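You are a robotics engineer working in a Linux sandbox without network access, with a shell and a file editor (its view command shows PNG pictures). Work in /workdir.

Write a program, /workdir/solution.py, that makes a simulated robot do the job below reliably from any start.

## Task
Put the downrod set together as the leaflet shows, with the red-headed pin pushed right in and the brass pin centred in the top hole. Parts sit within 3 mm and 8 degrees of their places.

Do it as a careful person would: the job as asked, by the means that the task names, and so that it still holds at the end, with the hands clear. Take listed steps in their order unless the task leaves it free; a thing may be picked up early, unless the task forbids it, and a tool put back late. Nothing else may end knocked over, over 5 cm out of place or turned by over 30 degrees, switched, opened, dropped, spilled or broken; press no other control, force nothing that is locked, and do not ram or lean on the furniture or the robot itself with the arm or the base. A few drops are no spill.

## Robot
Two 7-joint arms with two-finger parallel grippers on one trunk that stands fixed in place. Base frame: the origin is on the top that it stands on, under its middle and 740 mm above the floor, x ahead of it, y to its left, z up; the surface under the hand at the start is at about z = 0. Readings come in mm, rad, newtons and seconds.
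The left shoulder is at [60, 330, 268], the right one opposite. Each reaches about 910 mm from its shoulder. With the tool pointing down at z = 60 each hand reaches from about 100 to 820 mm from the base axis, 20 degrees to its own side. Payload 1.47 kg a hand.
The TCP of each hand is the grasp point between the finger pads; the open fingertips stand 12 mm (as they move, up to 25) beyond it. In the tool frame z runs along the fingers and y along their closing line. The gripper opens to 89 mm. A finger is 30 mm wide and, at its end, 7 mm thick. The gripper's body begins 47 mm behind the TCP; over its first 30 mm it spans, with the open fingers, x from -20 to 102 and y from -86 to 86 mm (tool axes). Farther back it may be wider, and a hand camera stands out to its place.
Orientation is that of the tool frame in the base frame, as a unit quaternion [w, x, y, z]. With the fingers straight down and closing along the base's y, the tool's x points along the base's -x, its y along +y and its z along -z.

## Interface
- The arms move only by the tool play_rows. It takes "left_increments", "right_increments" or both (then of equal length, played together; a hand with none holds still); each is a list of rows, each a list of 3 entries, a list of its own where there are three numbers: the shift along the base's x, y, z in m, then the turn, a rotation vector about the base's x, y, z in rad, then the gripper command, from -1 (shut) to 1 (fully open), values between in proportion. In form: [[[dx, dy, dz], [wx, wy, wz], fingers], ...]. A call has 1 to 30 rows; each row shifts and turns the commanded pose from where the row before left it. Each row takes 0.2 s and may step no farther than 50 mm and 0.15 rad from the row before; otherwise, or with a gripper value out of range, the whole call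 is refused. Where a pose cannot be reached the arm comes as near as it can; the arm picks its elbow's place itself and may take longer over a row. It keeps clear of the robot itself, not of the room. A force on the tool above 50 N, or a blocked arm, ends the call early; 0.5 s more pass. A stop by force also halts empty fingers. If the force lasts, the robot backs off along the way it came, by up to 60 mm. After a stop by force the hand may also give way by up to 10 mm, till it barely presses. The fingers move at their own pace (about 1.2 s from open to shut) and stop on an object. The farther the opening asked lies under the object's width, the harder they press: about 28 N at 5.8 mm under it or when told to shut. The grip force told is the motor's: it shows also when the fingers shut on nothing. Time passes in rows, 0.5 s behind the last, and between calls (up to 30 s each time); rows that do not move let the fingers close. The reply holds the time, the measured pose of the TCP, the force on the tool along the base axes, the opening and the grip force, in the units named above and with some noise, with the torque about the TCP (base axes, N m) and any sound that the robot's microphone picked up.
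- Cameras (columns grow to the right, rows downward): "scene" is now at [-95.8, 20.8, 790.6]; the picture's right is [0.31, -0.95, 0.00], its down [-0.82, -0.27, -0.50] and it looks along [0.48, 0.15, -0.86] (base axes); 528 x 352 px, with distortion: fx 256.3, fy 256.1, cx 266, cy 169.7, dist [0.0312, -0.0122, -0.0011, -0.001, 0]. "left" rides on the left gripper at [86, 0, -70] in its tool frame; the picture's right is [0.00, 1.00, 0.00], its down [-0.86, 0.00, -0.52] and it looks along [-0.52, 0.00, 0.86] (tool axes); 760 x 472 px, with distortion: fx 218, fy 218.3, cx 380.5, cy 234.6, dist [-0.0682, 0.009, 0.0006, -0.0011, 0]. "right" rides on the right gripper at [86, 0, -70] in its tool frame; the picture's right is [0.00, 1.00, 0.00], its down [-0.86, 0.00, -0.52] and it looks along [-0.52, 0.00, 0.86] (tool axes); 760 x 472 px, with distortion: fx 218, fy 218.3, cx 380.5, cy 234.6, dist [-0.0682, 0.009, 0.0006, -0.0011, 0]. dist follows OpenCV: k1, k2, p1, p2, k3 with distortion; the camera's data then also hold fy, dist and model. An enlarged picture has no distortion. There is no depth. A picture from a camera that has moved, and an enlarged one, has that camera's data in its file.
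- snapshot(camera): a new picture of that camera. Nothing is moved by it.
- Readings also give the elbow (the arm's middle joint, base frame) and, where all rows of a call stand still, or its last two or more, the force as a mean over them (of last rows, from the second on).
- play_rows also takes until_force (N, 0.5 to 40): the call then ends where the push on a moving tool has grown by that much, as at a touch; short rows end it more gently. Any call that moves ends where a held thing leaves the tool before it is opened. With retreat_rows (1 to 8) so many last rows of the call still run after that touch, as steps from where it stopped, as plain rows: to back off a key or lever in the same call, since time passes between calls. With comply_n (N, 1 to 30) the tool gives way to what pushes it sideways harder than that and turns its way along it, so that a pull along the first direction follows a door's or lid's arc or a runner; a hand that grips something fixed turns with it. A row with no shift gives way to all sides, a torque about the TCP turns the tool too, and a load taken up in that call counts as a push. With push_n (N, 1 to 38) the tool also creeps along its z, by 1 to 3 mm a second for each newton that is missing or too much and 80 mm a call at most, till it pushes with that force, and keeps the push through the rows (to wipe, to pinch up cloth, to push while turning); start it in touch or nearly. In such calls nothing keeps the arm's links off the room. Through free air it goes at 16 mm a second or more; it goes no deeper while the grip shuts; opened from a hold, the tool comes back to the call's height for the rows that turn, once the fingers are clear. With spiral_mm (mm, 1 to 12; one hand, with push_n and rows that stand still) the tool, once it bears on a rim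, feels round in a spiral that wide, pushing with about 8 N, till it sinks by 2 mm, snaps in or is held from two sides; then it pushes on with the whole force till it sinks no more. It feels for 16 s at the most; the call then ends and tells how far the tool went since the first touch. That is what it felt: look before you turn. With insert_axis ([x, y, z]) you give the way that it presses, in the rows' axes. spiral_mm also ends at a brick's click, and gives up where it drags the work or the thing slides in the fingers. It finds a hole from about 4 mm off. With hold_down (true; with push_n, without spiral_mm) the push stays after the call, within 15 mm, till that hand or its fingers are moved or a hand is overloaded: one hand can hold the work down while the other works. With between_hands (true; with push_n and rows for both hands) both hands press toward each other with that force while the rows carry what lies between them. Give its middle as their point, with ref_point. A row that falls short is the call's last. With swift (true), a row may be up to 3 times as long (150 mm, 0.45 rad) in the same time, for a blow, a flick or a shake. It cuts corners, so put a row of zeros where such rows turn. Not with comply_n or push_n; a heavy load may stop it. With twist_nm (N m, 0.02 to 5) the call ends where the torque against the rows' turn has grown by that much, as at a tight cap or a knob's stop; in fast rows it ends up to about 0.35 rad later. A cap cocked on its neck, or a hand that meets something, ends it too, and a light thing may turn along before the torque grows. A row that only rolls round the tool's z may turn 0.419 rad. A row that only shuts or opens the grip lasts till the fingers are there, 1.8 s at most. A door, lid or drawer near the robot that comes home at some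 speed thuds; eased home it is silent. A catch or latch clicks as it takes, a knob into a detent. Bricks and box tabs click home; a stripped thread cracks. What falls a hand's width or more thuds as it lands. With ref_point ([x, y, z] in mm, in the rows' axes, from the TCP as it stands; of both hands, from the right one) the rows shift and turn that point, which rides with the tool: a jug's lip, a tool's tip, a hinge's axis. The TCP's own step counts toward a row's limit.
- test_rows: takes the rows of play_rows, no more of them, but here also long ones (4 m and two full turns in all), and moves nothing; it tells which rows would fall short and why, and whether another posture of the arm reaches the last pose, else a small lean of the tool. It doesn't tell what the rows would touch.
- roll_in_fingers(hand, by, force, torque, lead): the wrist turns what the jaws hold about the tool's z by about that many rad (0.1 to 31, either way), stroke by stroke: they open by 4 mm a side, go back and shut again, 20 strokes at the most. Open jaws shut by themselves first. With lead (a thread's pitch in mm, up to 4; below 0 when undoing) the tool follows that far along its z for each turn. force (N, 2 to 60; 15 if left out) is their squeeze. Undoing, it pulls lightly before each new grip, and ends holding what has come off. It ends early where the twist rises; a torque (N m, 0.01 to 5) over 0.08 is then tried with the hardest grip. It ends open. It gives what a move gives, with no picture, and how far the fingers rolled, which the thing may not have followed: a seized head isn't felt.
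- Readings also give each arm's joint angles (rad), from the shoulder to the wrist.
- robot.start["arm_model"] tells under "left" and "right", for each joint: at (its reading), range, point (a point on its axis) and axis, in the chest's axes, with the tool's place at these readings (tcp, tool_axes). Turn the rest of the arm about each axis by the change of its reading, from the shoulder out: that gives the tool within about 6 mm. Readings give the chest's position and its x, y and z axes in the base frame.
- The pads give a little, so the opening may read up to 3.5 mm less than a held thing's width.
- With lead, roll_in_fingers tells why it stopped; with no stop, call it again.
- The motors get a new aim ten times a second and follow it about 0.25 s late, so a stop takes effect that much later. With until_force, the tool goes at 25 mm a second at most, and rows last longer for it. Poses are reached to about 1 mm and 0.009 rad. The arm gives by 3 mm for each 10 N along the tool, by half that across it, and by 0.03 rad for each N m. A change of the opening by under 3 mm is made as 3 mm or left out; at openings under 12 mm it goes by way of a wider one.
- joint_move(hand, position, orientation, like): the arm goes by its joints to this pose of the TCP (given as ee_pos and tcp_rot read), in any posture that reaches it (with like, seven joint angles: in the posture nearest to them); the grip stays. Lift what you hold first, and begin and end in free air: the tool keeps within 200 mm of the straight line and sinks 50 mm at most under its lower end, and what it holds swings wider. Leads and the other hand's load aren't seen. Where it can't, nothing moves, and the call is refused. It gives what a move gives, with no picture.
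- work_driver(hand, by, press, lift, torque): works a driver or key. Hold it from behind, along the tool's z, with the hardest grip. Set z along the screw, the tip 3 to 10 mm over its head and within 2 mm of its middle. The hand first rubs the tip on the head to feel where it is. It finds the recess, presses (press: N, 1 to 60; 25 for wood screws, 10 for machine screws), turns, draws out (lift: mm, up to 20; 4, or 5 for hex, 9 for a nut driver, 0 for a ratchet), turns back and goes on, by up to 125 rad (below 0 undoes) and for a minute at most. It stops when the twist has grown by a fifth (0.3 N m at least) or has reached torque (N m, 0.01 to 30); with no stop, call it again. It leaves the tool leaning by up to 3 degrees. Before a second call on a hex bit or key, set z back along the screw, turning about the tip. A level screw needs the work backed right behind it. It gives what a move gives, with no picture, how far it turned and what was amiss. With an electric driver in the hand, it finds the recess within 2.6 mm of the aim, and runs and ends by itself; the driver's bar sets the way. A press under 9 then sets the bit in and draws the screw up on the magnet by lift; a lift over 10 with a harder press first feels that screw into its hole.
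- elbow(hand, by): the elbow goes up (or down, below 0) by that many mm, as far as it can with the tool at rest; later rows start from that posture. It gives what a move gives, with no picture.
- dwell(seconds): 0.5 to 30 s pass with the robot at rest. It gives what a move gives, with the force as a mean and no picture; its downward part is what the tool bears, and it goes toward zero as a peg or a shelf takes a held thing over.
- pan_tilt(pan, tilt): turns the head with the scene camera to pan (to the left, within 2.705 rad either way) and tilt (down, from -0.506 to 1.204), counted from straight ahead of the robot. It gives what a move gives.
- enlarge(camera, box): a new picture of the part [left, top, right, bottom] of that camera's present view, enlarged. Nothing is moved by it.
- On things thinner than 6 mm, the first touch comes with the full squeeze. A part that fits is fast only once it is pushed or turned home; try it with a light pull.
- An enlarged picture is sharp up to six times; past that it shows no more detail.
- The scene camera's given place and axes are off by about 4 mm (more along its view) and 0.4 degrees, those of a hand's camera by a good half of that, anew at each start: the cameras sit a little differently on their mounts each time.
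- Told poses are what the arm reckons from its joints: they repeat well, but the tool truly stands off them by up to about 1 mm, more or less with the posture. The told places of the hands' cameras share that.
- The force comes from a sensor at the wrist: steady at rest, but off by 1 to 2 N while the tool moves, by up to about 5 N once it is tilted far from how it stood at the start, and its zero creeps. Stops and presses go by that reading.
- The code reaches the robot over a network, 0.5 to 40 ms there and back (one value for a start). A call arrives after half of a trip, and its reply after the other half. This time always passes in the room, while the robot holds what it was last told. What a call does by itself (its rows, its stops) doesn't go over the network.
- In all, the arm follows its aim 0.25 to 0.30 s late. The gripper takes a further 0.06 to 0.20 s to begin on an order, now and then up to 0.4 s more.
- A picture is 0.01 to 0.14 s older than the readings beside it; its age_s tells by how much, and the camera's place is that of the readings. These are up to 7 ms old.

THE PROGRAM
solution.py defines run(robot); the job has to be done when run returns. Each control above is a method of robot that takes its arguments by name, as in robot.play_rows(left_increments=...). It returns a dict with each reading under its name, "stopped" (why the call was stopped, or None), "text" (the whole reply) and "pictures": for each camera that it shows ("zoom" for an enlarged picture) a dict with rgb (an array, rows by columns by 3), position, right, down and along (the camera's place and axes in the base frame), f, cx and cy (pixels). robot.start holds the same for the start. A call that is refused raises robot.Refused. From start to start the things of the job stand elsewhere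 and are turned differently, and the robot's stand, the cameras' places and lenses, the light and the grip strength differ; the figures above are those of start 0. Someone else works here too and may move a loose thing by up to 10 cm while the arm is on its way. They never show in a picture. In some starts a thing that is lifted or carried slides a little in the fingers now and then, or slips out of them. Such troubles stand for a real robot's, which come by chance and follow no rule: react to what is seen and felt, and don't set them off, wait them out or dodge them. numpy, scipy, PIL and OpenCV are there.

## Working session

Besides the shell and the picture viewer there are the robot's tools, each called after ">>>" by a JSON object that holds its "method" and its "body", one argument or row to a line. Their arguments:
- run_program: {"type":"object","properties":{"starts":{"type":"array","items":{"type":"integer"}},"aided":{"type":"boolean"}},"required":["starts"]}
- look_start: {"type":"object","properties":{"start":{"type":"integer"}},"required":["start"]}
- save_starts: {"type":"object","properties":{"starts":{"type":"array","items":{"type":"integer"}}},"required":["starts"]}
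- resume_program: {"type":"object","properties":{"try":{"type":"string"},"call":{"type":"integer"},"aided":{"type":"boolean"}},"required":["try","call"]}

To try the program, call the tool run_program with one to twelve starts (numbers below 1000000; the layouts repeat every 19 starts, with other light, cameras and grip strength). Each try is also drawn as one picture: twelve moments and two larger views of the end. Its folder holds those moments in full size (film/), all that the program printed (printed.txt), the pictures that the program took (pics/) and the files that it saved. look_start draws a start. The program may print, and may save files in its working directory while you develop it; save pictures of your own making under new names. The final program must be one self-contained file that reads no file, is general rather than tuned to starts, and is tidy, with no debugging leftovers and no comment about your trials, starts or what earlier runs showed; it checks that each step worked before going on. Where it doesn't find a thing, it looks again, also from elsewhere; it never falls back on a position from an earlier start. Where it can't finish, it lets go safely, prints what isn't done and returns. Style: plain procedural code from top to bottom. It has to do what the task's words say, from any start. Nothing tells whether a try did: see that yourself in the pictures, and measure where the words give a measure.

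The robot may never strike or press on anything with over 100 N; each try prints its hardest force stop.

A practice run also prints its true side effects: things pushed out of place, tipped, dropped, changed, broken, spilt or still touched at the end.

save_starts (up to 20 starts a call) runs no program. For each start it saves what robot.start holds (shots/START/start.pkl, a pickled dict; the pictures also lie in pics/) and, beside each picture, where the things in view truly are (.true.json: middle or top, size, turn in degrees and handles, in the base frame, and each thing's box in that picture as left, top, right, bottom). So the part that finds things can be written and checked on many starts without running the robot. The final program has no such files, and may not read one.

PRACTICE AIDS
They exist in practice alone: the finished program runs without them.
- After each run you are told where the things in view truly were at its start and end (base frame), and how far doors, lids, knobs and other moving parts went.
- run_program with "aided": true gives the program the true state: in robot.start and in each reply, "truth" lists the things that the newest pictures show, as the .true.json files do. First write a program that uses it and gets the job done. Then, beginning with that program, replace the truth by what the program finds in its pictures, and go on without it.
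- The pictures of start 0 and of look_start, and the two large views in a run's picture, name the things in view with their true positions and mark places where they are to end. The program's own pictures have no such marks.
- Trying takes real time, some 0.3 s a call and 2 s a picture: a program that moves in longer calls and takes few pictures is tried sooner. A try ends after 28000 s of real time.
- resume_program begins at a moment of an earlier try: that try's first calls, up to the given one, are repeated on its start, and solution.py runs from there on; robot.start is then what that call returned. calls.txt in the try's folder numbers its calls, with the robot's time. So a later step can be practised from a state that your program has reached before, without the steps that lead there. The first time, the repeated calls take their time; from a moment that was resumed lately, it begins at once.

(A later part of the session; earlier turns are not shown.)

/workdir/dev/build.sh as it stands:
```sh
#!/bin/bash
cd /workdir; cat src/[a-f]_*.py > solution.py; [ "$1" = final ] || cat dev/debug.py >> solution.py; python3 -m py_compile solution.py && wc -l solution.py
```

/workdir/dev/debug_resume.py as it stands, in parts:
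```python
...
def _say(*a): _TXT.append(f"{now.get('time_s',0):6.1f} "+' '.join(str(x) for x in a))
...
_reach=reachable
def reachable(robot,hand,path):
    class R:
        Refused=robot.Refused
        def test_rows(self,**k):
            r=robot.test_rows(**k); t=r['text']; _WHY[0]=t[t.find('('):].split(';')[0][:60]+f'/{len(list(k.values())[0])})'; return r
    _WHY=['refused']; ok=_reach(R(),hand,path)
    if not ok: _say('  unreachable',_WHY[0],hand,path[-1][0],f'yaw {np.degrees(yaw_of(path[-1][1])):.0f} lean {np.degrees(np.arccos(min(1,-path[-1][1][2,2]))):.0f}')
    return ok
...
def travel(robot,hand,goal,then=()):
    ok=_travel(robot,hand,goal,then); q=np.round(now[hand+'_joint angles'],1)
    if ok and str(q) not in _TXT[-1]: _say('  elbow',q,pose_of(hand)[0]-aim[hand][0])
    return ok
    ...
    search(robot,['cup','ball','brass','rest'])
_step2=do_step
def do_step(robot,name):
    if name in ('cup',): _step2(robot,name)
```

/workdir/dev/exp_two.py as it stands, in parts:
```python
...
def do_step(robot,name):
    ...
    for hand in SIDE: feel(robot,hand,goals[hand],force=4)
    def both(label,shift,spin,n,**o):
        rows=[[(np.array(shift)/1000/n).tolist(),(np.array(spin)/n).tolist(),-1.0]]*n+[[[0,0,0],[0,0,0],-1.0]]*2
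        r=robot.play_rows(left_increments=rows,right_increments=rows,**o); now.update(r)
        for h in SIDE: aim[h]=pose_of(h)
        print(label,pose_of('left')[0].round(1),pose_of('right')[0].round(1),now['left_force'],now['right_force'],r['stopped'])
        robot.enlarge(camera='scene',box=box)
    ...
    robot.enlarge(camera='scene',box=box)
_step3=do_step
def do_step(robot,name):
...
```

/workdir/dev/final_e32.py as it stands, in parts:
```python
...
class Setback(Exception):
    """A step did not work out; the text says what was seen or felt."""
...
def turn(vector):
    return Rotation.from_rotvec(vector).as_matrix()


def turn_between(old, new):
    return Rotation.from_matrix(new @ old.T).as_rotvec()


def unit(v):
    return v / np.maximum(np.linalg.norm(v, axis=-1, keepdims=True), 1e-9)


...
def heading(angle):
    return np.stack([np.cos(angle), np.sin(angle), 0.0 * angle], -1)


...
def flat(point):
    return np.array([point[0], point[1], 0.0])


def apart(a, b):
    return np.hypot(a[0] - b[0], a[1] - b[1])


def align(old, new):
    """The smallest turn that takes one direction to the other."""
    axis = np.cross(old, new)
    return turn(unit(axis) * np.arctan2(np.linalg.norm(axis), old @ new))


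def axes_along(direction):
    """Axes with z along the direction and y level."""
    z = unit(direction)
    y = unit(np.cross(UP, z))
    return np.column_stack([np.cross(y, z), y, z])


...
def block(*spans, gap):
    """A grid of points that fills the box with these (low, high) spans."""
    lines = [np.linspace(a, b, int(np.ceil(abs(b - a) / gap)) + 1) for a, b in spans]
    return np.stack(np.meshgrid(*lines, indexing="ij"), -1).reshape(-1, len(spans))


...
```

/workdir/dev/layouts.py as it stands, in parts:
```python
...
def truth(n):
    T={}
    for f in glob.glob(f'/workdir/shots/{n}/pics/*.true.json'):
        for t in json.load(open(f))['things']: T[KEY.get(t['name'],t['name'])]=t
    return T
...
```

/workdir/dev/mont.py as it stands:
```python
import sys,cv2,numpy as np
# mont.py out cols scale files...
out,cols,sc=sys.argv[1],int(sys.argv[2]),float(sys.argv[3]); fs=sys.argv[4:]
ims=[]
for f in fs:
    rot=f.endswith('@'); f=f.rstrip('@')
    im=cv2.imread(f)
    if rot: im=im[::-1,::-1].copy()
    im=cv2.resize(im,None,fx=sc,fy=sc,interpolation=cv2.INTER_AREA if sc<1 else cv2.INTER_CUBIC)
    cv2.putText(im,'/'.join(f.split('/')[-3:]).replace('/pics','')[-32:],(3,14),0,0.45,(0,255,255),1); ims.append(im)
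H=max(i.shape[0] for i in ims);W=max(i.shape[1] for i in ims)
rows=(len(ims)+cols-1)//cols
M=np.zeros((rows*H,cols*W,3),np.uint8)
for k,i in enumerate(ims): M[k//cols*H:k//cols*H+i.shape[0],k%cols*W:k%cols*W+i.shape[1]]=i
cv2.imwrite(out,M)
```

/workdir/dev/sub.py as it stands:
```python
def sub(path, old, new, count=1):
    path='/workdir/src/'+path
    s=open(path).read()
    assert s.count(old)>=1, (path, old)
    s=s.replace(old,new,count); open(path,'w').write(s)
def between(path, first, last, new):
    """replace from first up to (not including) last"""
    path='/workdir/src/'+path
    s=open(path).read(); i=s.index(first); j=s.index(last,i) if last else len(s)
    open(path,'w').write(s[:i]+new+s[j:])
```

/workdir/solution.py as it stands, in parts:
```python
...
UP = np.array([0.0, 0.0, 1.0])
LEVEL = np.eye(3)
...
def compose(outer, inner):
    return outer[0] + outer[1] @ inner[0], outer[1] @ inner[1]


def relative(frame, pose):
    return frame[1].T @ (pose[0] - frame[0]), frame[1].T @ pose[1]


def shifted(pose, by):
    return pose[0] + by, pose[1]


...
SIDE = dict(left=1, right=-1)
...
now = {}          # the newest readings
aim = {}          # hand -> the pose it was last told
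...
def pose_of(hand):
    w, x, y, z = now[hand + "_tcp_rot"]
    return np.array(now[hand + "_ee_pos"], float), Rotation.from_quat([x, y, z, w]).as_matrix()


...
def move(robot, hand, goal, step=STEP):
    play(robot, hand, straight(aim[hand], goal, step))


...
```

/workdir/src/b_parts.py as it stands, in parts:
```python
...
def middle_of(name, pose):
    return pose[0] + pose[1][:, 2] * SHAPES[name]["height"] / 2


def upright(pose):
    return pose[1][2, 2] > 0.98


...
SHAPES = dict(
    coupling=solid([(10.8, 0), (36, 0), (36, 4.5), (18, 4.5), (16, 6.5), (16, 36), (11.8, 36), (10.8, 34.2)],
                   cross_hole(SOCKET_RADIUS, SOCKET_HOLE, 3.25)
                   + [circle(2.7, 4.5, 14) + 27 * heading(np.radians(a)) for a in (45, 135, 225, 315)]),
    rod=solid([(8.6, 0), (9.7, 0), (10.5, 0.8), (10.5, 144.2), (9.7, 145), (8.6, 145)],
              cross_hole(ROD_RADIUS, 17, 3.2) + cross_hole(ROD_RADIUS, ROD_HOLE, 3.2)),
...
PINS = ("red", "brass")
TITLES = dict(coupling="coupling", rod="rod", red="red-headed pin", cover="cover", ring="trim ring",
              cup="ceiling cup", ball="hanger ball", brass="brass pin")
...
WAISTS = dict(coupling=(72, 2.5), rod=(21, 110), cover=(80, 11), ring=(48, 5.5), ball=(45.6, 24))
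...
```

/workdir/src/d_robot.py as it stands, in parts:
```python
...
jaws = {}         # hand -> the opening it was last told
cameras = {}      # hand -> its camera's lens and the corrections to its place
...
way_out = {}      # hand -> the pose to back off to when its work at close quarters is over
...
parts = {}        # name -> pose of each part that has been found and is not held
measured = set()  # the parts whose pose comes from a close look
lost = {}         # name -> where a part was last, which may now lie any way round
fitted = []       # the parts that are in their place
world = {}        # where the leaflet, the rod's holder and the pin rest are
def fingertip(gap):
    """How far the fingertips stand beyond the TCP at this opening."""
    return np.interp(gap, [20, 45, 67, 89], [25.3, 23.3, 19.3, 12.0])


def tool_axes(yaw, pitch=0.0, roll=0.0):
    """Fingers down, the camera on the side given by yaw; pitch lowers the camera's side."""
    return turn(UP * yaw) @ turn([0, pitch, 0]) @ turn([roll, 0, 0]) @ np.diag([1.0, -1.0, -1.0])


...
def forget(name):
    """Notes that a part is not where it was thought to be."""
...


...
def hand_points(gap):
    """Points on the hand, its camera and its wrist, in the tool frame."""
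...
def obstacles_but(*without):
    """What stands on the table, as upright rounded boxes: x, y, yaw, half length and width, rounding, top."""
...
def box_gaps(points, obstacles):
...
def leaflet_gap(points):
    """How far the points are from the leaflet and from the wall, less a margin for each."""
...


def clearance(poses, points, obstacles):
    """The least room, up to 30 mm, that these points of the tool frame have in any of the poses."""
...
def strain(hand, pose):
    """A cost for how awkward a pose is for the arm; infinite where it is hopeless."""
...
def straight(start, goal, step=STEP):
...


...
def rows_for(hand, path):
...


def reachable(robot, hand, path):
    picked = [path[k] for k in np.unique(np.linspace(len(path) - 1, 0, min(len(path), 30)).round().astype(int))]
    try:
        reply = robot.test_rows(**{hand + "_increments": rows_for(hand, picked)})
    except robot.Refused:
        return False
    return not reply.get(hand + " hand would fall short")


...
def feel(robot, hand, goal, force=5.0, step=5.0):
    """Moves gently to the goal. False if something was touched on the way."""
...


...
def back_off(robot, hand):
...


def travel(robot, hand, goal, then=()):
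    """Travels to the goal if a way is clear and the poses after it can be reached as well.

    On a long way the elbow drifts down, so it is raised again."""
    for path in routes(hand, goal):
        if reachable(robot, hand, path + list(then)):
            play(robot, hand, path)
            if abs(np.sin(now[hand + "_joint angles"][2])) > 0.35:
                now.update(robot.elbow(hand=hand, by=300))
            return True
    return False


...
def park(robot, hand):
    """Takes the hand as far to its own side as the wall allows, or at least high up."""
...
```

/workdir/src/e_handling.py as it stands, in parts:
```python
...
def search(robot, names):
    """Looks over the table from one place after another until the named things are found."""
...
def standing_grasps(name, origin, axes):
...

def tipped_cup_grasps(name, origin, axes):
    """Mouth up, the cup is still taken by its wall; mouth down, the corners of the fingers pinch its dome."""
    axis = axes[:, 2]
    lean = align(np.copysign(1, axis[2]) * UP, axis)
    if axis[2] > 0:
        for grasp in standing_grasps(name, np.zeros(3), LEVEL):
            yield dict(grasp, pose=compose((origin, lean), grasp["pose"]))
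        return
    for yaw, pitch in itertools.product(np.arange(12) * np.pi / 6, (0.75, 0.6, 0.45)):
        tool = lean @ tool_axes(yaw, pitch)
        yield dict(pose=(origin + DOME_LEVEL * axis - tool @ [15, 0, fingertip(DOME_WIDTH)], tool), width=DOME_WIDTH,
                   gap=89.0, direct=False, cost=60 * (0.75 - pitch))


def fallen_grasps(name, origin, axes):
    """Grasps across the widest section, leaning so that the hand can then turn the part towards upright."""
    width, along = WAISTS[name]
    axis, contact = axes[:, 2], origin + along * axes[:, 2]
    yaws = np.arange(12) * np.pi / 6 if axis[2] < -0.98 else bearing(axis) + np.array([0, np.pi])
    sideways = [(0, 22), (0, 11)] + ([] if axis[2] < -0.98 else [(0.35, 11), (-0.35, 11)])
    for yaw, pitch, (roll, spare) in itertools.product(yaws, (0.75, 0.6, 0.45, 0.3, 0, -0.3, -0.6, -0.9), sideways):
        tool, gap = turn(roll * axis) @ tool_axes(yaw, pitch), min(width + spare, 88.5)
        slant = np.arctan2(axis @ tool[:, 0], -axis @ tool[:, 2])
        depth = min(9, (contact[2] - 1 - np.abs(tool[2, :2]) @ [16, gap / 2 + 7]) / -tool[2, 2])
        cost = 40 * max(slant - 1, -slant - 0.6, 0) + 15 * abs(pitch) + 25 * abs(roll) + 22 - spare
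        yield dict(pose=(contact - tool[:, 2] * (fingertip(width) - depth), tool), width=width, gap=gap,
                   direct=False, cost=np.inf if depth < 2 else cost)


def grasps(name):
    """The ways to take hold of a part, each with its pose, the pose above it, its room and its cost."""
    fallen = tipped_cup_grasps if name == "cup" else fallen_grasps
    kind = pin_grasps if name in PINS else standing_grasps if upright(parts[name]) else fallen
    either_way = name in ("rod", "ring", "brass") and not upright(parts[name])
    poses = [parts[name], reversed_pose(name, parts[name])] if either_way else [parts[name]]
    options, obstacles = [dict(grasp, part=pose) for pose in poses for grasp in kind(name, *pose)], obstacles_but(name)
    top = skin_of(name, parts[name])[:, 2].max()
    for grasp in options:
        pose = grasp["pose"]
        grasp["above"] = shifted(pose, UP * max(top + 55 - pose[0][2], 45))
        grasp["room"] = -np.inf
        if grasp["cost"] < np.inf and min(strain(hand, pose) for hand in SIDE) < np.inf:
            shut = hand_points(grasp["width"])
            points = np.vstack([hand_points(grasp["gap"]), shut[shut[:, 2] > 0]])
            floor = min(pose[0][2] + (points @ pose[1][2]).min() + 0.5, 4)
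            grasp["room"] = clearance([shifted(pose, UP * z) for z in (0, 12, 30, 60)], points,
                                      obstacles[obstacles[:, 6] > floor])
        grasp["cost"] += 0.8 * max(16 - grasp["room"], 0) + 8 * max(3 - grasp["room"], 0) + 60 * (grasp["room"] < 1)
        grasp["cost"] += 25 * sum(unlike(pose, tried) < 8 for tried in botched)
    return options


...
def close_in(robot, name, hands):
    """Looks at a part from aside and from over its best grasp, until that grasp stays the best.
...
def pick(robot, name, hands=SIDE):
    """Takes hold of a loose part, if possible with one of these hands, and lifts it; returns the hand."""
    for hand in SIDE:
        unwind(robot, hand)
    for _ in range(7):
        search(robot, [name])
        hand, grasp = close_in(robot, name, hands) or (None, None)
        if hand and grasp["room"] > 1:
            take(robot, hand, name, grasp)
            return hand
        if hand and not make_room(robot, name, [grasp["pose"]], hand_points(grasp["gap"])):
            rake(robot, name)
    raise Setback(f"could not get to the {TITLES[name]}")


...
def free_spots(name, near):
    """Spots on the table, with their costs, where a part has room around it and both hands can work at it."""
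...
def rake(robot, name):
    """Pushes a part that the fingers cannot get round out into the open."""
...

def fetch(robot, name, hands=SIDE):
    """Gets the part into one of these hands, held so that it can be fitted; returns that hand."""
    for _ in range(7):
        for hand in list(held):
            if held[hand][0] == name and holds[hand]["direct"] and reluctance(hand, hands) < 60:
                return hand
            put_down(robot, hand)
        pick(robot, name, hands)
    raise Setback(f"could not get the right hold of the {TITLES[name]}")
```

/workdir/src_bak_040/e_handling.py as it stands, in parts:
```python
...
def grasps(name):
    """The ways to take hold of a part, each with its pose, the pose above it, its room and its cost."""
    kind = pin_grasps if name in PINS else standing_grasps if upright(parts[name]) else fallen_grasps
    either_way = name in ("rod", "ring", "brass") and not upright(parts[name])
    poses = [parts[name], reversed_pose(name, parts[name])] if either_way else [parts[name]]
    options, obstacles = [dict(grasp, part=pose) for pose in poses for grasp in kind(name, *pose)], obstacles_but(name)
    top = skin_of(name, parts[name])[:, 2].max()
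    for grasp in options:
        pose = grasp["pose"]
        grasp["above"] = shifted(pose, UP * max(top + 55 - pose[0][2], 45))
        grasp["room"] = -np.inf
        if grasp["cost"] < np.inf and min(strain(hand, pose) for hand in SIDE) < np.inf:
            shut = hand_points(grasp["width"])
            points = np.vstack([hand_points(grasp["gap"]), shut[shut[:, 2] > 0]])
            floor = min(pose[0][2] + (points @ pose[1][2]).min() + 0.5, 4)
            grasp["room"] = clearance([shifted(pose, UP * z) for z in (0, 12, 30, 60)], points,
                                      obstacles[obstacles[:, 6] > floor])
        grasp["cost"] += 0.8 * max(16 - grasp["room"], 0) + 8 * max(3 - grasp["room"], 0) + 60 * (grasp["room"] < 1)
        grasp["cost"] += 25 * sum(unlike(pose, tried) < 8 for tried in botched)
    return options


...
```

View /tmp/m.png

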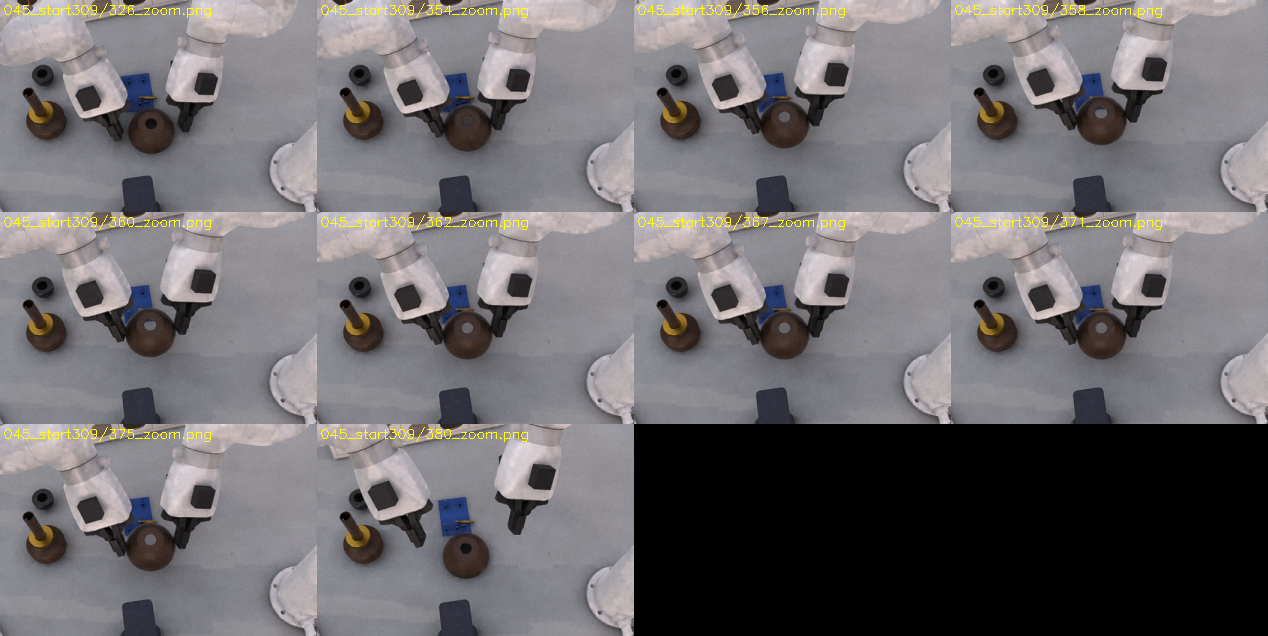

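```bash
cd /workdir && python3 - <<'EOF'
s=open('dev/exp_two.py').read()
i=s.index("    def both(label"); j=s.index("_step3=do_step")
s=s[:i]+'''    seat=relative(goals['right'],(c-8*a+6*UP,LEVEL))
    def both(label,shift,spin,n,force):
        rows=[[(np.array(shift)/1000/n).tolist(),(np.array(spin)/n).tolist(),-1.0]]*n+[[[0,0,0],[0,0,0],-1.0]]*2
        mid=compose(pose_of('right'),seat)[0]
        r=robot.play_rows(left_increments=rows,right_increments=rows,between_hands=True,push_n=force,ref_point=(mid-pose_of('right')[0]).tolist()); now.update(r)
        for h in SIDE: aim[h]=pose_of(h)
        print(label,force,pose_of('left')[0].round(1),pose_of('right')[0].round(1),now['left_force'],now['right_force'],r['stopped'],round(now['time_s'],1))
        robot.enlarge(camera='scene',box=box)
    robot.pan_tilt(pan=-0.15,tilt=1.15); box=[176,100,356,220]
    both('press',[0,0,0],[0,0,0],12,5)
    both('lift',[0,0,62],[0,0,0],15,5)
    both('turn',[0,0,0],0.65*a,10,5)
    both('wait',[0,0,0],[0,0,0],15,5)
    both('wait',[0,0,0],[0,0,0],15,3)
    both('wait',[0,0,0],[0,0,0],15,2)
    both('wait',[0,0,0],[0,0,0],25,1.5)
    both('wait',[0,0,0],[0,0,0],25,1.0)
    for hand,side in SIDE.items(): move(robot,hand,shifted(aim[hand],15*side*a),5)
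    for hand,side in SIDE.items(): move(robot,hand,shifted(aim[hand],15*side*a+60*UP))
    robot.enlarge(camera='scene',box=box)
'''+s[j:]
open('dev/exp_two.py','w').write(s)
EOF
cat src/[a-f]_*.py dev/exp_two.py > solution.py && python3 -m py_compile solution.py
```

```text
(no output)
```

>>> {"method": "resume_program", "body": {
  "try": "040_start309",
  "call": 257
}}

```text
start 309: the program ran to its end; ended at 492 s after 54 calls; force stops 0; side effects: none; picture: runs/046_start309/film.png
truly, at the start (base frame, mm): motor coupling middle [230.0, 341.0, 18.0], turned 80.0 degrees; short downrod middle [370.0, 355.0, 73.0], turned -60.0 degrees; red-headed pin middle [233.0, -134.0, 5.0], turned -26.0 degrees; coupling cover middle [136.0, 130.0, 23.0], turned 108.0 degrees; trim ring middle [173.0, 16.0, 6.0], turned 174.0 degrees; ceiling cup middle [343.0, -154.0, 23.0], turned -1.0 degrees; hanger ball middle [351.0, 176.0, 15.0], turned 52.0 degrees; brass pin middle [271.0, -46.0, 6.0], turned -100.0 degrees; downrod leaflet middle [597.0, 38.0, 133.0], turned -84.0 degrees
truly, at the end (base frame, mm): 
[196.14 -41.     0.  ]
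[(np.float64(-19.7), 90), (np.float64(-16.2), 75), (np.float64(-16.0), 105), (np.float64(-6.6), 120), (np.float64(1.8), 60), (np.float64(9.6), 135), (np.float64(15.7), 150), (np.float64(inf), 30), (np.float64(inf), 45)]
ang 90.0 [array([-0.61, -0.27, -0.75]), array([-0.61,  0.27, -0.75])]
press 5 [199.4  22.4  32.3] [ 199.5 -104.8   30. ] [0.1, 5.0, 2.1] [-0.3, -5.0, 1.8] None 442.6
lift 5 [199.2  22.3  92.5] [ 198.3 -104.8   91. ] [0.2, 5.9, 0.3] [-0.2, -4.8, -0.6] None 446.6
turn 5 [215.5  22.7  85.1] [ 214.5 -104.4   84.4] [-1.8, 5.7, 2.1] [-0.3, -5.3, -0.2] None 449.6
wait 5 [215.5  22.2  86. ] [ 214.3 -104.8   84.3] [-1.9, 5.0, 2.1] [-0.1, -4.4, -0.5] None 453.5
wait 3 [215.3  23.   85.3] [ 214.5 -104.7   84.7] [-1.6, 3.1, 2.2] [-0.3, -2.4, -0.4] None 457.5
wait 2 [215.3  22.7  85.3] [ 214.6 -105.3   84.4] [-1.5, 2.0, 2.2] [-0.2, -1.5, -0.3] None 461.5
wait 1.5 [215.3  22.7  85.3] [ 214.6 -105.3   84.4] [-1.6, 2.0, 2.1] [-0.1, -1.5, -0.2] None 467.5
wait 1.0 [215.3  23.2  86.2] [ 214.6 -105.2   84.4] [-1.6, 1.1, 2.2] [-0.1, -0.9, -0.3] None 473.4
The downrod set is together.
```

```bash
cd /workdir && python3 dev/mont.py /tmp/m.png 3 0.7 $(ls runs/046_start309/pics/*zoom.png | tail -9)
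```

```text
(no output)
```

View /tmp/m.png

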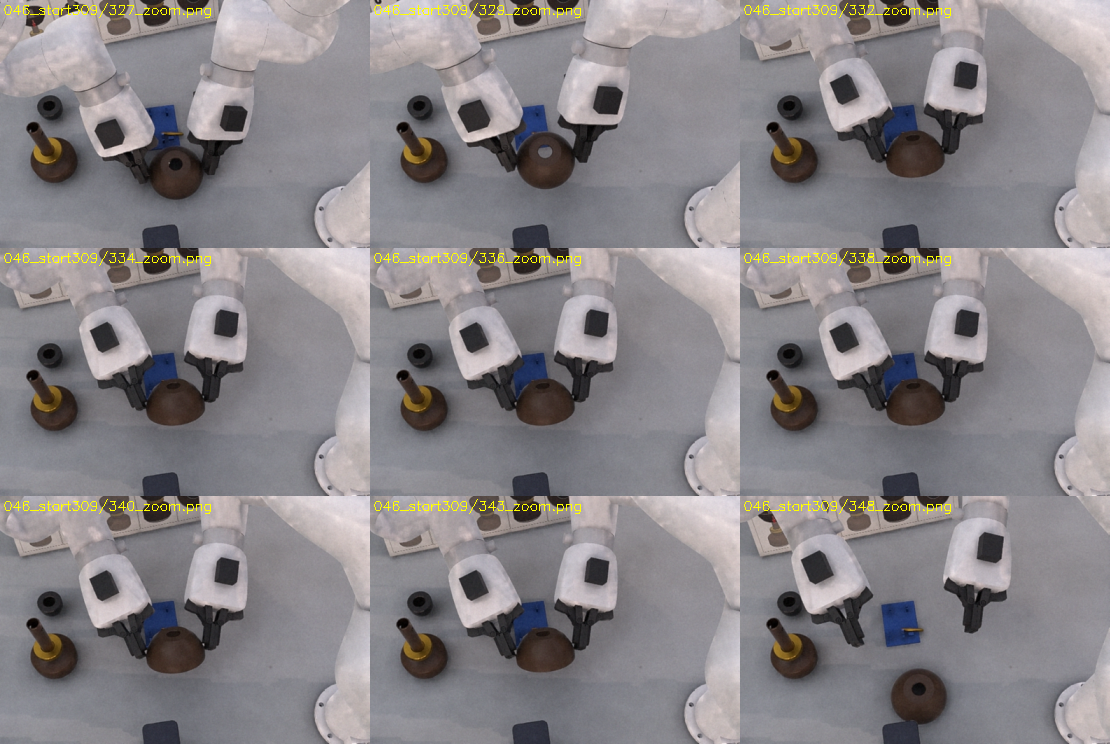

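```bash
cd /workdir && cat dev/t_near.py; head -40 dev/layouts.py; cat dev/t_place.py | head -40
```

```text
import sys,importlib.util,collections; import numpy as np
from multiprocessing import Pool
def load(p,n):
    s=importlib.util.spec_from_file_location(n,p); m=importlib.util.module_from_spec(s); s.loader.exec_module(m); return m
NEW,OLD=load('solution.py','n'),load('dev/final_037.py','o')
ORDER=['coupling','rod','red','cover','ring','cup','ball','brass']
def setup(S,name,spot):
    S.parts.clear(); S.fitted.clear(); S.world.clear(); S.world['leaflet']=(np.array([528.,-80,0]),S.turn(S.UP*0.1))
    z=dict(S.SEATS,coupling=0,rod=5)
    for n in ORDER[:ORDER.index(name)]:
        if n!='red': S.parts[n]=(spot+S.UP*z[n],S.LEVEL); S.fitted.append(n)
def verdict(S,name,pose):
    S.parts[name]=pose
    best=min(((g['cost']+S.strain(h,g['pose']),k,g) for k,g in enumerate(S.grasps(name)) for h in S.SIDE),key=lambda x:x[:2])
    if best[0]<np.inf and best[2]['room']>1: return 'grasp',None
    if S is OLD and name not in S.PINS: return 'none',None
    R=[(w['cost']+S.strain(h,w['goal']),k,w) for k,w in enumerate(S.rakes(name)) for h in S.SIDE]
    R=[r for r in R if r[0]<np.inf]
    return ('rake',min(R,key=lambda x:x[:2])[2]) if R else ('none',None)
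def work(seed):
    rng=np.random.default_rng(seed); name,kind=[('ball','side'),('ball','side'),('ball','up'),('ball','inv'),('ring','up'),('cover','up'),('brass','flat'),('cup','up')][seed%8]
    spot=np.array([[373,-92,0],[220,140,0],[230,-120,0],[350,128,0]][seed//8%4],float)
    S=NEW; dmin=40+max(S.SHAPES[name]['radius'],8)+1; d=rng.uniform(dmin,dmin+75); p=spot+d*S.heading(rng.uniform(0,6.28)); yaw=rng.uniform(0,6.28)
    axes=dict(up=S.LEVEL,inv=S.turn([np.pi,0,0]),side=S.axes_along(S.heading(yaw)+0.2*S.UP),flat=S.axes_along(S.heading(yaw)))[kind]
    pose=S.grounded(name,p+1000*S.UP,p+15*S.UP,axes); out=[]
    for S in (OLD,NEW):
        setup(S,name,spot); q=pose; n=0
        while True:
            v,w=verdict(S,name,q)
            if v!='rake' or n>=6: break
            n+=1; q=S.shifted(q,(w['then'][2][0]-w['then'][0][0])*40/43)
        out.append(v+(f'+{n}' if n else ''))
    return name,kind,d,*out
if __name__=='__main__':
    with Pool(2) as P: R=P.map(work,range(int(sys.argv[1])))
    G=collections.defaultdict(lambda:[collections.Counter(),collections.Counter()])
    for r in R: G[r[:2]][0][r[3]]+=1; G[r[:2]][1][r[4]]+=1
    for k,(a,b) in G.items(): print(k,'new',dict(b),[round(r[2]) for r in R if r[:2]==k and r[4].startswith('none')])
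    S=NEW; setup(S,'ball',np.array([373.,-92,0]))
    print([verdict(S,'ball',S.grounded('ball',np.array([264,-80,1000.]),np.array([264,-80,15.]),S.axes_along(S.heading(a)+0.2*S.UP)))[0] for a in np.radians([60,75,90,105,120,-90])])
import json,glob,numpy as np,cv2,pickle,sys
sys.path.insert(0,'/workdir/dev')
from rect import tile
KEY={'motor coupling':'coupling','short downrod':'rod','red-headed pin':'red','coupling cover':'cover','trim ring':'ring','ceiling cup':'cup','hanger ball':'ball','brass pin':'brass','downrod leaflet':'leaflet'}
def truth(n):
    T={}
    for f in glob.glob(f'/workdir/shots/{n}/pics/*.true.json'):
        for t in json.load(open(f))['things']: T[KEY.get(t['name'],t['name'])]=t
    return T
if __name__=='__main__':
    ims=[]
    for n in range(19):
        T=truth(n); im=np.full((260,380,3),255,np.uint8); s=0.3
        P=lambda p:(int(190-p[1]*s),int(235-p[0]*s))
        for y in(330,-330): cv2.circle(im,P((60,y)),int(60*s),(150,150,150),-1)
        for k,t in T.items():
            if k in('leaflet','red','brass'):
                a=np.radians(t['yaw']); u=np.array([np.cos(a),np.sin(a)]); v=np.array([-u[1],u[0]]); c=np.array(t['centre'][:2])
                pts=[P(c+i*u*t['size'][0]/2+j*v*t['size'][1]/2) for i,j in((1,1),(1,-1),(-1,-1),(-1,1))]
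                cv2.polylines(im,[np.array(pts)],True,dict(leaflet=(0,0,0),red=(0,0,255),brass=(0,160,200))[k],1 if k=='leaflet' else 2)
            else:
                cv2.circle(im,P(t['centre']),int(t['size'][0]/2*s),dict(rod=(255,0,0),coupling=(0,150,0)).get(k,(60,60,60)),2 if k in('rod','coupling') else 1); cv2.putText(im,k[:4],P(t['centre']),0,0.33,(0,0,0),1)
        cv2.putText(im,str(n),(3,14),0,0.5,(255,0,0),1); cv2.rectangle(im,(0,0),(379,259),(0,0,0),1); ims.append(im)
        print(n,{k:[int(x) for x in t['centre'][:2]] for k,t in T.items()})
    cv2.imwrite('/workdir/pics/layouts.png',tile(ims,4))
import sys,time; sys.path[:0]=['/workdir','/workdir/dev']
import numpy as np, solution as S
from layouts import truth
for n in range(19):
    T=truth(n)
    S.parts.clear(); S.world.clear()
    for h in S.SIDE: S.cameras[h]=dict(known=False)
    for k,t in T.items():
        c=np.array(t['centre'],float); a=np.radians(t['yaw'])
        if k=='leaflet':
            a+=np.pi/2; S.world['leaflet']=(S.flat(c)-70*S.heading(a),S.turn(S.UP*a))
        elif k in S.PINS: ax=S.axes_along(S.heading(a)); S.parts[k]=(c-ax[:,2]*S.SHAPES[k]['height']/2,ax)
        elif k in S.SHAPES: S.parts[k]=(S.flat(c),S.LEVEL)
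    if 'rod' in S.parts:
        S.world['holder']=S.parts['rod'][0]; ax=S.world['leaflet'][1]
        S.world['rest']=(S.world['holder']+ax@[-80,-380,0],ax)
    near=S.parts.pop('coupling')[0]; t0=time.time()
    R=sorted((0.6*c+S.awkwardness(s,a),c,S.awkwardness(s,a),tuple(s[:2]),round(np.degrees(a))) for s,c in S.free_spots('coupling',near) for a in np.arange(12)*np.pi/12)
    print(n,f'{(time.time()-t0)/2:.1f}s',[(round(r[1]),round(r[2]),[int(x) for x in r[3]],r[4]) for r in R[:3]])
```

```bash
cd /workdir && cp src_bak_040/*.py src/ && PYTHONPATH=dev python3 - <<'EOF'
from sub import *
sub('d_robot.py', '''def reachable(robot, hand, path):
    picked = [path[k] for k in np.unique(np.linspace(len(path) - 1, 0, min(len(path), 30)).round().astype(int))]
    try:
        reply = robot.test_rows(**{hand + "_increments": rows_for(hand, picked)})
    except robot.Refused:
        return False
    return not reply.get(hand + " hand would fall short")
''', '''def reachable(robot, paths):
    """Whether one hand, or both together, can follow the path given under its name."""
    rows = {}
    for hand, path in paths.items():
        picks = np.unique(np.linspace(len(path) - 1, 0, min(len(path), 30)).round().astype(int))
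        rows[hand + "_increments"] = rows_for(hand, [path[k] for k in picks])
    try:
        reply = robot.test_rows(**rows)
    except robot.Refused:
        return False
    return not any(reply.get(hand + " hand would fall short") for hand in paths)
''')
sub('d_robot.py', 'if reachable(robot, hand, path + list(then)):', 'if reachable(robot, {hand: path + list(then)}):')
sub('e_handling.py', '''def fallen_grasps(name, origin, axes):
    """Grasps across the widest section, leaning so that the hand can then turn the part towards upright."""
    if name not in WAISTS:
        raise Setback(f"the {TITLES[name]} lies so that the fingers cannot take it")
''', '''def tipped_cup_grasps(name, origin, axes):
    """A cup that leans on something is still taken by its wall."""
    if axes[2, 2] < 0:
        raise Setback(f"the {TITLES[name]} lies mouth down")
    for grasp in standing_grasps(name, np.zeros(3), LEVEL):
        yield dict(grasp, pose=compose((origin, align(UP, axes[:, 2])), grasp["pose"]))


def fallen_grasps(name, origin, axes):
    """Grasps across the widest section, leaning so that the hand can then turn the part towards upright."""
''')
sub('e_handling.py', '''    kind = pin_grasps if name in PINS else standing_grasps if upright(parts[name]) else fallen_grasps
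''', '''    fallen = tipped_cup_grasps if name == "cup" else fallen_grasps
    kind = pin_grasps if name in PINS else standing_grasps if upright(parts[name]) else fallen
''')
sub('e_handling.py', '''        search(robot, [name])
        hand, grasp = close_in(robot, name, hands) or (None, None)
''', '''        search(robot, [name])
        if name == "cup" and parts[name][1][2, 2] < 0:
            turn_cup_over(robot)
            continue
        hand, grasp = close_in(robot, name, hands) or (None, None)
''')
sub('e_handling.py', '''def fetch(robot, name, hands=SIDE):''', '''def rim_pinch(side, yaw, pitch):
    """A pose that has a corner of the shut fingers near the upturned cup's rim, in the frame of its mouth."""
    out = np.array([0.0, side, 0.0])
    axes = turn([0, pitch, 0]) @ turn(0.35 * np.cross(UP, out)) @ tool_axes(yaw)
    tips = block((-15, 15), (-7, 7), (fingertip(0), fingertip(0)), gap=99) @ axes.T
    corner = tips[np.argmin(tips @ (UP + 2 * out))]
    return flat((SHAPES["cup"]["radius"] + 10) * out - corner) + (1 - tips[:, 2].min()) * UP, axes


def pinch_cost(frame, pinches, obstacles):
    poses = {hand: compose(frame, pinch) for hand, pinch in pinches.items()}
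    cost = sum(strain(hand, pose) for hand, pose in poses.items())
    room = clearance(poses.values(), hand_points(0), obstacles) if cost < np.inf else 0.0
    return cost + max(15 - room, 0) if room > 3 else np.inf


def turnovers():
    """The ways for both hands to take the upturned cup to a spot and tip it a quarter turn, on to its dome.

    Each has a cost, the hands' pinches and the poses that the cup's mouth goes through."""
    mouth, obstacles = flat(middle_of("cup", parts["cup"])), obstacles_but("cup")
    spots, twists = free_spots("cup", mouth), [turn(UP * angle) for angle in np.radians(np.arange(-60, 61, 15))]
    for yaw, way, pitch in itertools.product((0, np.pi), (1, -1), (0.2, 0.5, 0.75, 0.95)):
        pinches = {hand: rim_pinch(side, yaw, -way * pitch) for hand, side in SIDE.items()}
        starts = [(0, (mouth, axes)) for axes in twists]
        ends = [(0.3 * cramped, (spot + 56 * UP, axes @ turn([0, way * np.pi / 2, 0])))
                for (spot, cramped), axes in itertools.product(spots, twists[2:-2])]
        starts, ends = [sorted(((cost + pinch_cost(frame, pinches, obstacles), frame) for cost, frame in frames),
                               key=lambda rated: rated[0])[:2] for frames in (starts, ends)]
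        points = np.vstack([origin + hand_points(0) @ axes.T for origin, axes in pinches.values()]
                           + [SHAPES["cup"]["skin"] * [1, 1, -1] + SHAPES["cup"]["height"] * UP])
        for (first, start), (last, end) in itertools.product(starts, ends):
            for height in (80, 140, 220) if first + last < np.inf else ():
                up, down = [(flat(origin) + height * UP, axes) for origin, axes in (start, end)]
                if (clearance(straight(start, up) + straight(down, end), points, obstacles) > 0
                        and clearance(straight(up, down), points, obstacles) > 10):
                    yield first + last + 0.1 * height, pinches, [start, up, down, end]
                    break


def turn_cup_over(robot):
    """Mouth down, the cup is too wide and too smooth for one hand, so both carry it between their fingertips."""
    for _, pinches, frames in sorted(turnovers(), key=lambda plan: plan[0])[:8]:
        way = frames[:1] + [frame for start, goal in zip(frames, frames[1:]) for frame in straight(start, goal)]
        paths = {hand: [compose(frame, pinch) for frame in way] for hand, pinch in pinches.items()}
        for hand in SIDE:
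            park(robot, hand)
        jaws.update(left=0.0, right=0.0)
        if (all(travel(robot, hand, shifted(path[0], 60 * UP), path[:1]) for hand, path in paths.items())
                and reachable(robot, paths)):
            break
    else:
        forget("cup")
        raise Setback(f"the hands cannot get round the upturned {TITLES['cup']}")
    forget("cup")
    for hand, path in paths.items():
        way_out[hand] = aim[hand]
        if not feel(robot, hand, path[0], force=4) and aim[hand][0][2] > path[0][0][2] + 2:
            raise Setback(f"the fingers touched something beside the {TITLES['cup']}")
    for start, goal in zip(frames[:1] + frames, frames):
        rows = [[((goal[0] - start[0]) / 25000).tolist(), (turn_between(start[1], goal[1]) / 25).tolist(), -1.0]] * 25
        now.update(robot.play_rows(left_increments=rows, right_increments=rows, between_hands=True, push_n=5,
                                   ref_point=(start[0] - pose_of("right")[0]).tolist()))
        aim.update(left=pose_of("left"), right=pose_of("right"))
        lost["cup"] = flat(aim["left"][0] + aim["right"][0]) / 2
        if now["stopped"] or apart(aim["left"][0], aim["right"][0]) < SHAPES["cup"]["radius"] * 2 + 10:
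            break
    for hand in SIDE:
        out = unit(flat(aim[hand][0] - lost["cup"]))
        way_out[hand] = shifted(aim[hand], 20 * out + 70 * UP)
        move(robot, hand, shifted(aim[hand], 20 * out), step=5)
    for hand in SIDE:
        back_off(robot, hand)


def fetch(robot, name, hands=SIDE):''')
import re
for f in ('dev/debug.py','dev/debug_plain.py','dev/debug_resume.py'):
    s=open(f).read()
    s=s.replace("def reachable(robot,hand,path):\n","def reachable(robot,paths):\n    hand,path=list(paths.items())[0]; hand='+'.join(paths)\n").replace("ok=_reach(R(),hand,path)","ok=_reach(R(),paths)")
    open(f,'w').write(s)
EOF
dev/build.sh final
cat > dev/t_flip.py <<'EOF'
import sys,time,re,glob; sys.path[:0]=['/workdir','/workdir/dev']
import numpy as np, solution as S
from layouts import truth
from multiprocessing import Pool
def work(seed):
    n=seed%19; rng=np.random.default_rng(seed); T=truth(n)
    S.parts.clear(); S.world.clear(); S.fitted.clear(); S.measured.clear()
    for h in S.SIDE: S.cameras[h]=dict(known=True)
    for k,t in T.items():
        c=np.array(t['centre'],float); a=np.radians(t['yaw'])
        if k=='leaflet':
            a+=np.pi/2; S.world['leaflet']=(S.flat(c)-70*S.heading(a),S.turn(S.UP*a))
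        elif k in S.PINS: ax=S.axes_along(S.heading(a)); S.parts[k]=(c-ax[:,2]*S.SHAPES[k]['height']/2,ax)
        elif k in S.SHAPES: S.parts[k]=(S.flat(c),S.LEVEL)
    if not {'rod','cup','coupling'}<=set(S.parts) or 'leaflet' not in S.world: return None
    S.world['holder']=S.parts['rod'][0]; ax=S.world['leaflet'][1]
    S.world['rest']=(S.world['holder']+ax@[-80,-380,0],ax)
    spot=S.free_spots('coupling',S.parts.pop('coupling')[0])[0][0]
    z=dict(S.SEATS,coupling=0,rod=5); S.parts.pop('red',None)
    for k in ('coupling','rod','cover','ring'): S.parts[k]=(spot+S.UP*z[k],S.LEVEL); S.fitted.append(k)
    c0=S.parts.pop('cup')[0]
    while True:
        p=c0+rng.uniform(0,1)*(spot-c0)+np.append(rng.normal(0,50,2),0)
        if S.box_gaps(p[None]+S.UP,S.obstacles_but()).min()>52 and S.leaflet_gap(p[None]).min()>45: break
    S.parts['cup']=(p+46*S.UP,S.turn([np.pi,0,0])); t0=time.time()
    R=sorted(S.turnovers(),key=lambda r:r[0])
    return n,p[:2].round().tolist(),round(S.apart(p,spot)),len(R),(round(R[0][0]),R[0][2][3][0].round().tolist(),R[0][2][1][0][2],R[0][1]['left'][1][:,2].round(2).tolist()) if R else None,round(time.time()-t0,1)
if __name__=='__main__':
    with Pool(2) as P: R=[r for r in P.map(work,range(int(sys.argv[1]))) if r]
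    for r in R[:40]: print(*r)
    print(sum(r[3]>0 for r in R),'of',len(R))
EOF
python3 dev/t_flip.py 57
```

```text
2187 solution.py
0 [380.0, -65.0] 166 5 (0, [340.0, 180.0, 56.0], np.float64(80.0), [0.64, -0.34, -0.69]) 0.6
1 [264.0, -63.0] 109 0 None 0.8
2 [286.0, -76.0] 106 5 (14, [150.0, 110.0, 56.0], np.float64(80.0), [0.19, -0.34, -0.92]) 0.7
3 [307.0, -125.0] 103 2 (51, [140.0, 100.0, 56.0], np.float64(220.0), [-0.76, -0.34, -0.55]) 0.7
4 [200.0, -101.0] 232 5 (5, [240.0, -130.0, 56.0], np.float64(80.0), [0.76, -0.34, -0.55]) 1.0
5 [317.0, -117.0] 215 5 (-17, [250.0, -180.0, 56.0], np.float64(80.0), [0.64, -0.34, -0.69]) 0.8
6 [367.0, -174.0] 185 0 None 0.5
7 [275.0, 1.0] 146 0 None 0.6
8 [198.0, -62.0] 105 12 (18, [150.0, -50.0, 56.0], np.float64(80.0), [0.19, -0.34, -0.92]) 0.9
9 [117.0, -3.0] 109 0 None 0.8
10 [205.0, -264.0] 376 4 (29, [160.0, -110.0, 56.0], np.float64(80.0), [0.45, -0.34, -0.82]) 0.8
11 [553.0, -283.0] 298 0 None 0.5
12 [387.0, -165.0] 155 14 (-19, [220.0, -80.0, 56.0], np.float64(80.0), [0.64, -0.34, -0.69]) 1.0
13 [271.0, -334.0] 295 6 (34, [210.0, 140.0, 56.0], np.float64(220.0), [0.64, -0.34, -0.69]) 1.1
14 [270.0, -102.0] 95 1 (18, [150.0, -110.0, 56.0], np.float64(80.0), [0.19, -0.34, -0.92]) 0.8
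15 [122.0, -146.0] 188 5 (44, [350.0, 210.0, 56.0], np.float64(80.0), [-0.64, -0.34, -0.69]) 0.9
16 [433.0, -38.0] 183 2 (-8, [290.0, -110.0, 56.0], np.float64(80.0), [0.64, -0.34, -0.69]) 0.6
17 [259.0, -99.0] 130 1 (-13, [210.0, -150.0, 56.0], np.float64(80.0), [0.76, -0.34, -0.55]) 0.8
18 [472.0, -210.0] 247 10 (1, [290.0, -250.0, 56.0], np.float64(80.0), [0.64, -0.34, -0.69]) 0.7
0 [380.0, -74.0] 164 5 (-3, [340.0, 180.0, 56.0], np.float64(80.0), [0.64, -0.34, -0.69]) 0.6
1 [274.0, 33.0] 206 4 (32, [180.0, -10.0, 56.0], np.float64(80.0), [-0.45, -0.34, -0.82]) 0.7
2 [302.0, -190.0] 132 2 (49, [150.0, 110.0, 56.0], np.float64(220.0), [-0.76, -0.34, -0.55]) 0.7
3 [280.0, -149.0] 99 4 (-6, [380.0, -130.0, 56.0], np.float64(80.0), [0.64, -0.34, -0.69]) 0.7
4 [302.0, -199.0] 339 16 (-12, [200.0, -130.0, 56.0], np.float64(80.0), [0.45, -0.34, -0.82]) 1.0
5 [333.0, -132.0] 233 10 (-20, [250.0, -180.0, 56.0], np.float64(80.0), [0.64, -0.34, -0.69]) 0.8
6 [540.0, -328.0] 407 0 None 0.5
7 [134.0, 35.0] 102 0 None 0.6
8 [359.0, 11.0] 117 10 (-9, [320.0, 50.0, 56.0], np.float64(80.0), [0.64, -0.34, -0.69]) 1.0
9 [197.0, 104.0] 221 3 (7, [240.0, 170.0, 56.0], np.float64(80.0), [0.76, -0.34, -0.55]) 0.9
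10 [217.0, -323.0] 434 4 (31, [160.0, -110.0, 56.0], np.float64(80.0), [0.19, -0.34, -0.92]) 1.0
11 [496.0, -374.0] 291 0 None 0.5
12 [307.0, -61.0] 98 2 (15, [240.0, -180.0, 56.0], np.float64(140.0), [0.19, -0.34, -0.92]) 0.8
13 [285.0, -344.0] 300 5 (29, [210.0, 140.0, 56.0], np.float64(140.0), [0.76, -0.34, -0.55]) 1.0
14 [101.0, 185.0] 364 0 None 0.7
15 [222.0, -186.0] 95 2 (13, [180.0, -90.0, 56.0], np.float64(80.0), [0.76, -0.34, -0.55]) 0.9
16 [380.0, 37.0] 96 8 (-12, [270.0, -120.0, 56.0], np.float64(80.0), [0.76, -0.34, -0.55]) 0.8
17 [232.0, -115.0] 162 3 (-4, [270.0, -180.0, 56.0], np.float64(80.0), [0.64, -0.34, -0.69]) 0.8
18 [296.0, -200.0] 235 2 (70, [170.0, -10.0, 56.0], np.float64(140.0), [-0.64, -0.34, -0.69]) 0.8
0 [325.0, -83.0] 108 2 (13, [330.0, 220.0, 56.0], np.float64(80.0), [-0.64, -0.34, -0.69]) 0.6
1 [237.0, -69.0] 101 0 None 0.7
41 of 57
```

```bash
cd /workdir && PYTHONPATH=dev python3 - <<'EOF'
from sub import *
sub('e_handling.py', '''            turn_cup_over(robot)
            continue
''', '''            if not turn_cup_over(robot):
                rake(robot, name)
            continue
''')
sub('e_handling.py', '''    """Mouth down, the cup is too wide and too smooth for one hand, so both carry it between their fingertips."""
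''', '''    """Mouth down, the cup is too wide and too smooth for one hand, so both carry it between their fingertips.

    False if they cannot get round it where it lies."""
''')
sub('e_handling.py', '''        forget("cup")
        raise Setback(f"the hands cannot get round the upturned {TITLES['cup']}")
''', '''        return False
''')
sub('e_handling.py', '''    for hand in SIDE:
        back_off(robot, hand)


def fetch(''', '''    for hand in SIDE:
        back_off(robot, hand)
    return True


def fetch(''')
s=open('dev/debug_resume.py').read()
s=s.replace("""_step2=do_step
def do_step(robot,name):
    if name in ('cup',): _step2(robot,name)
""","""_step2=do_step
def do_step(robot,name):
    if name in ('cup',): _step2(robot,name)
_tco=turn_cup_over
def turn_cup_over(robot):
    class R:
        def __getattr__(s,k): return getattr(robot,k)
        def play_rows(s,**k):
            r=robot.play_rows(**k)
            if k.get('between_hands'):
                _say('  both',r['left_ee_pos'],r['right_ee_pos'],r['left_force'],r['right_force'],r['stopped'],np.round(r['left_joint angles'],1),np.round(r['right_joint angles'],1)); robot.enlarge(camera='scene',box=[130,70,400,250])
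            return r
    robot.pan_tilt(pan=0,tilt=1.1); _say('  flip at',middle_of('cup',parts['cup']))
    ok=_tco(R()); _say('  flipped',ok); robot.enlarge(camera='scene',box=[130,70,400,250]); return ok
""")
open('dev/debug_resume.py','w').write(s)
EOF
cat src/[a-f]_*.py dev/debug_resume.py > solution.py && python3 -m py_compile solution.py
```

```text
(no output)
```

>>> {"method": "resume_program", "body": {
  "try": "040_start309",
  "call": 257
}}

```text
start 309: the program ran to its end; ended at 3219 s after 1125 calls; force stops 0; side effects: none; picture: runs/047_start309/film.png
truly, at the start (base frame, mm): motor coupling middle [230.0, 341.0, 18.0], turned 80.0 degrees; short downrod middle [370.0, 355.0, 73.0], turned -60.0 degrees; red-headed pin middle [233.0, -134.0, 5.0], turned -26.0 degrees; coupling cover middle [136.0, 130.0, 23.0], turned 108.0 degrees; trim ring middle [173.0, 16.0, 6.0], turned 174.0 degrees; ceiling cup middle [343.0, -154.0, 23.0], turned -1.0 degrees; hanger ball middle [351.0, 176.0, 15.0], turned 52.0 degrees; brass pin middle [271.0, -46.0, 6.0], turned -100.0 degrees; downrod leaflet middle [597.0, 38.0, 133.0], turned -84.0 degrees
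truly, at the end (base frame, mm): motor coupling middle [234.0, 159.0, 18.0], turned 83.0 degrees; short downrod middle [234.0, 158.0, 78.0], turned -98.0 degrees; coupling cover middle [234.0, 159.0, 29.0], turned 113.0 degrees; trim ring middle [234.0, 159.0, 58.0], turned -176.0 degrees; ceiling cup middle [234.0, 157.0, 86.0], turned -124.0 degrees; hanger ball middle [351.0, 176.0, 15.0], turned 52.0 degrees; brass pin middle [271.0, -46.0, 6.0], turned -100.0 degrees
ceiling cup: the ceiling cup is not on its seat
ceiling cup: cannot find the ceiling cup
ceiling cup: cannot find the ceiling cup
Not done: ceiling cup, hanger ball, brass pin
```

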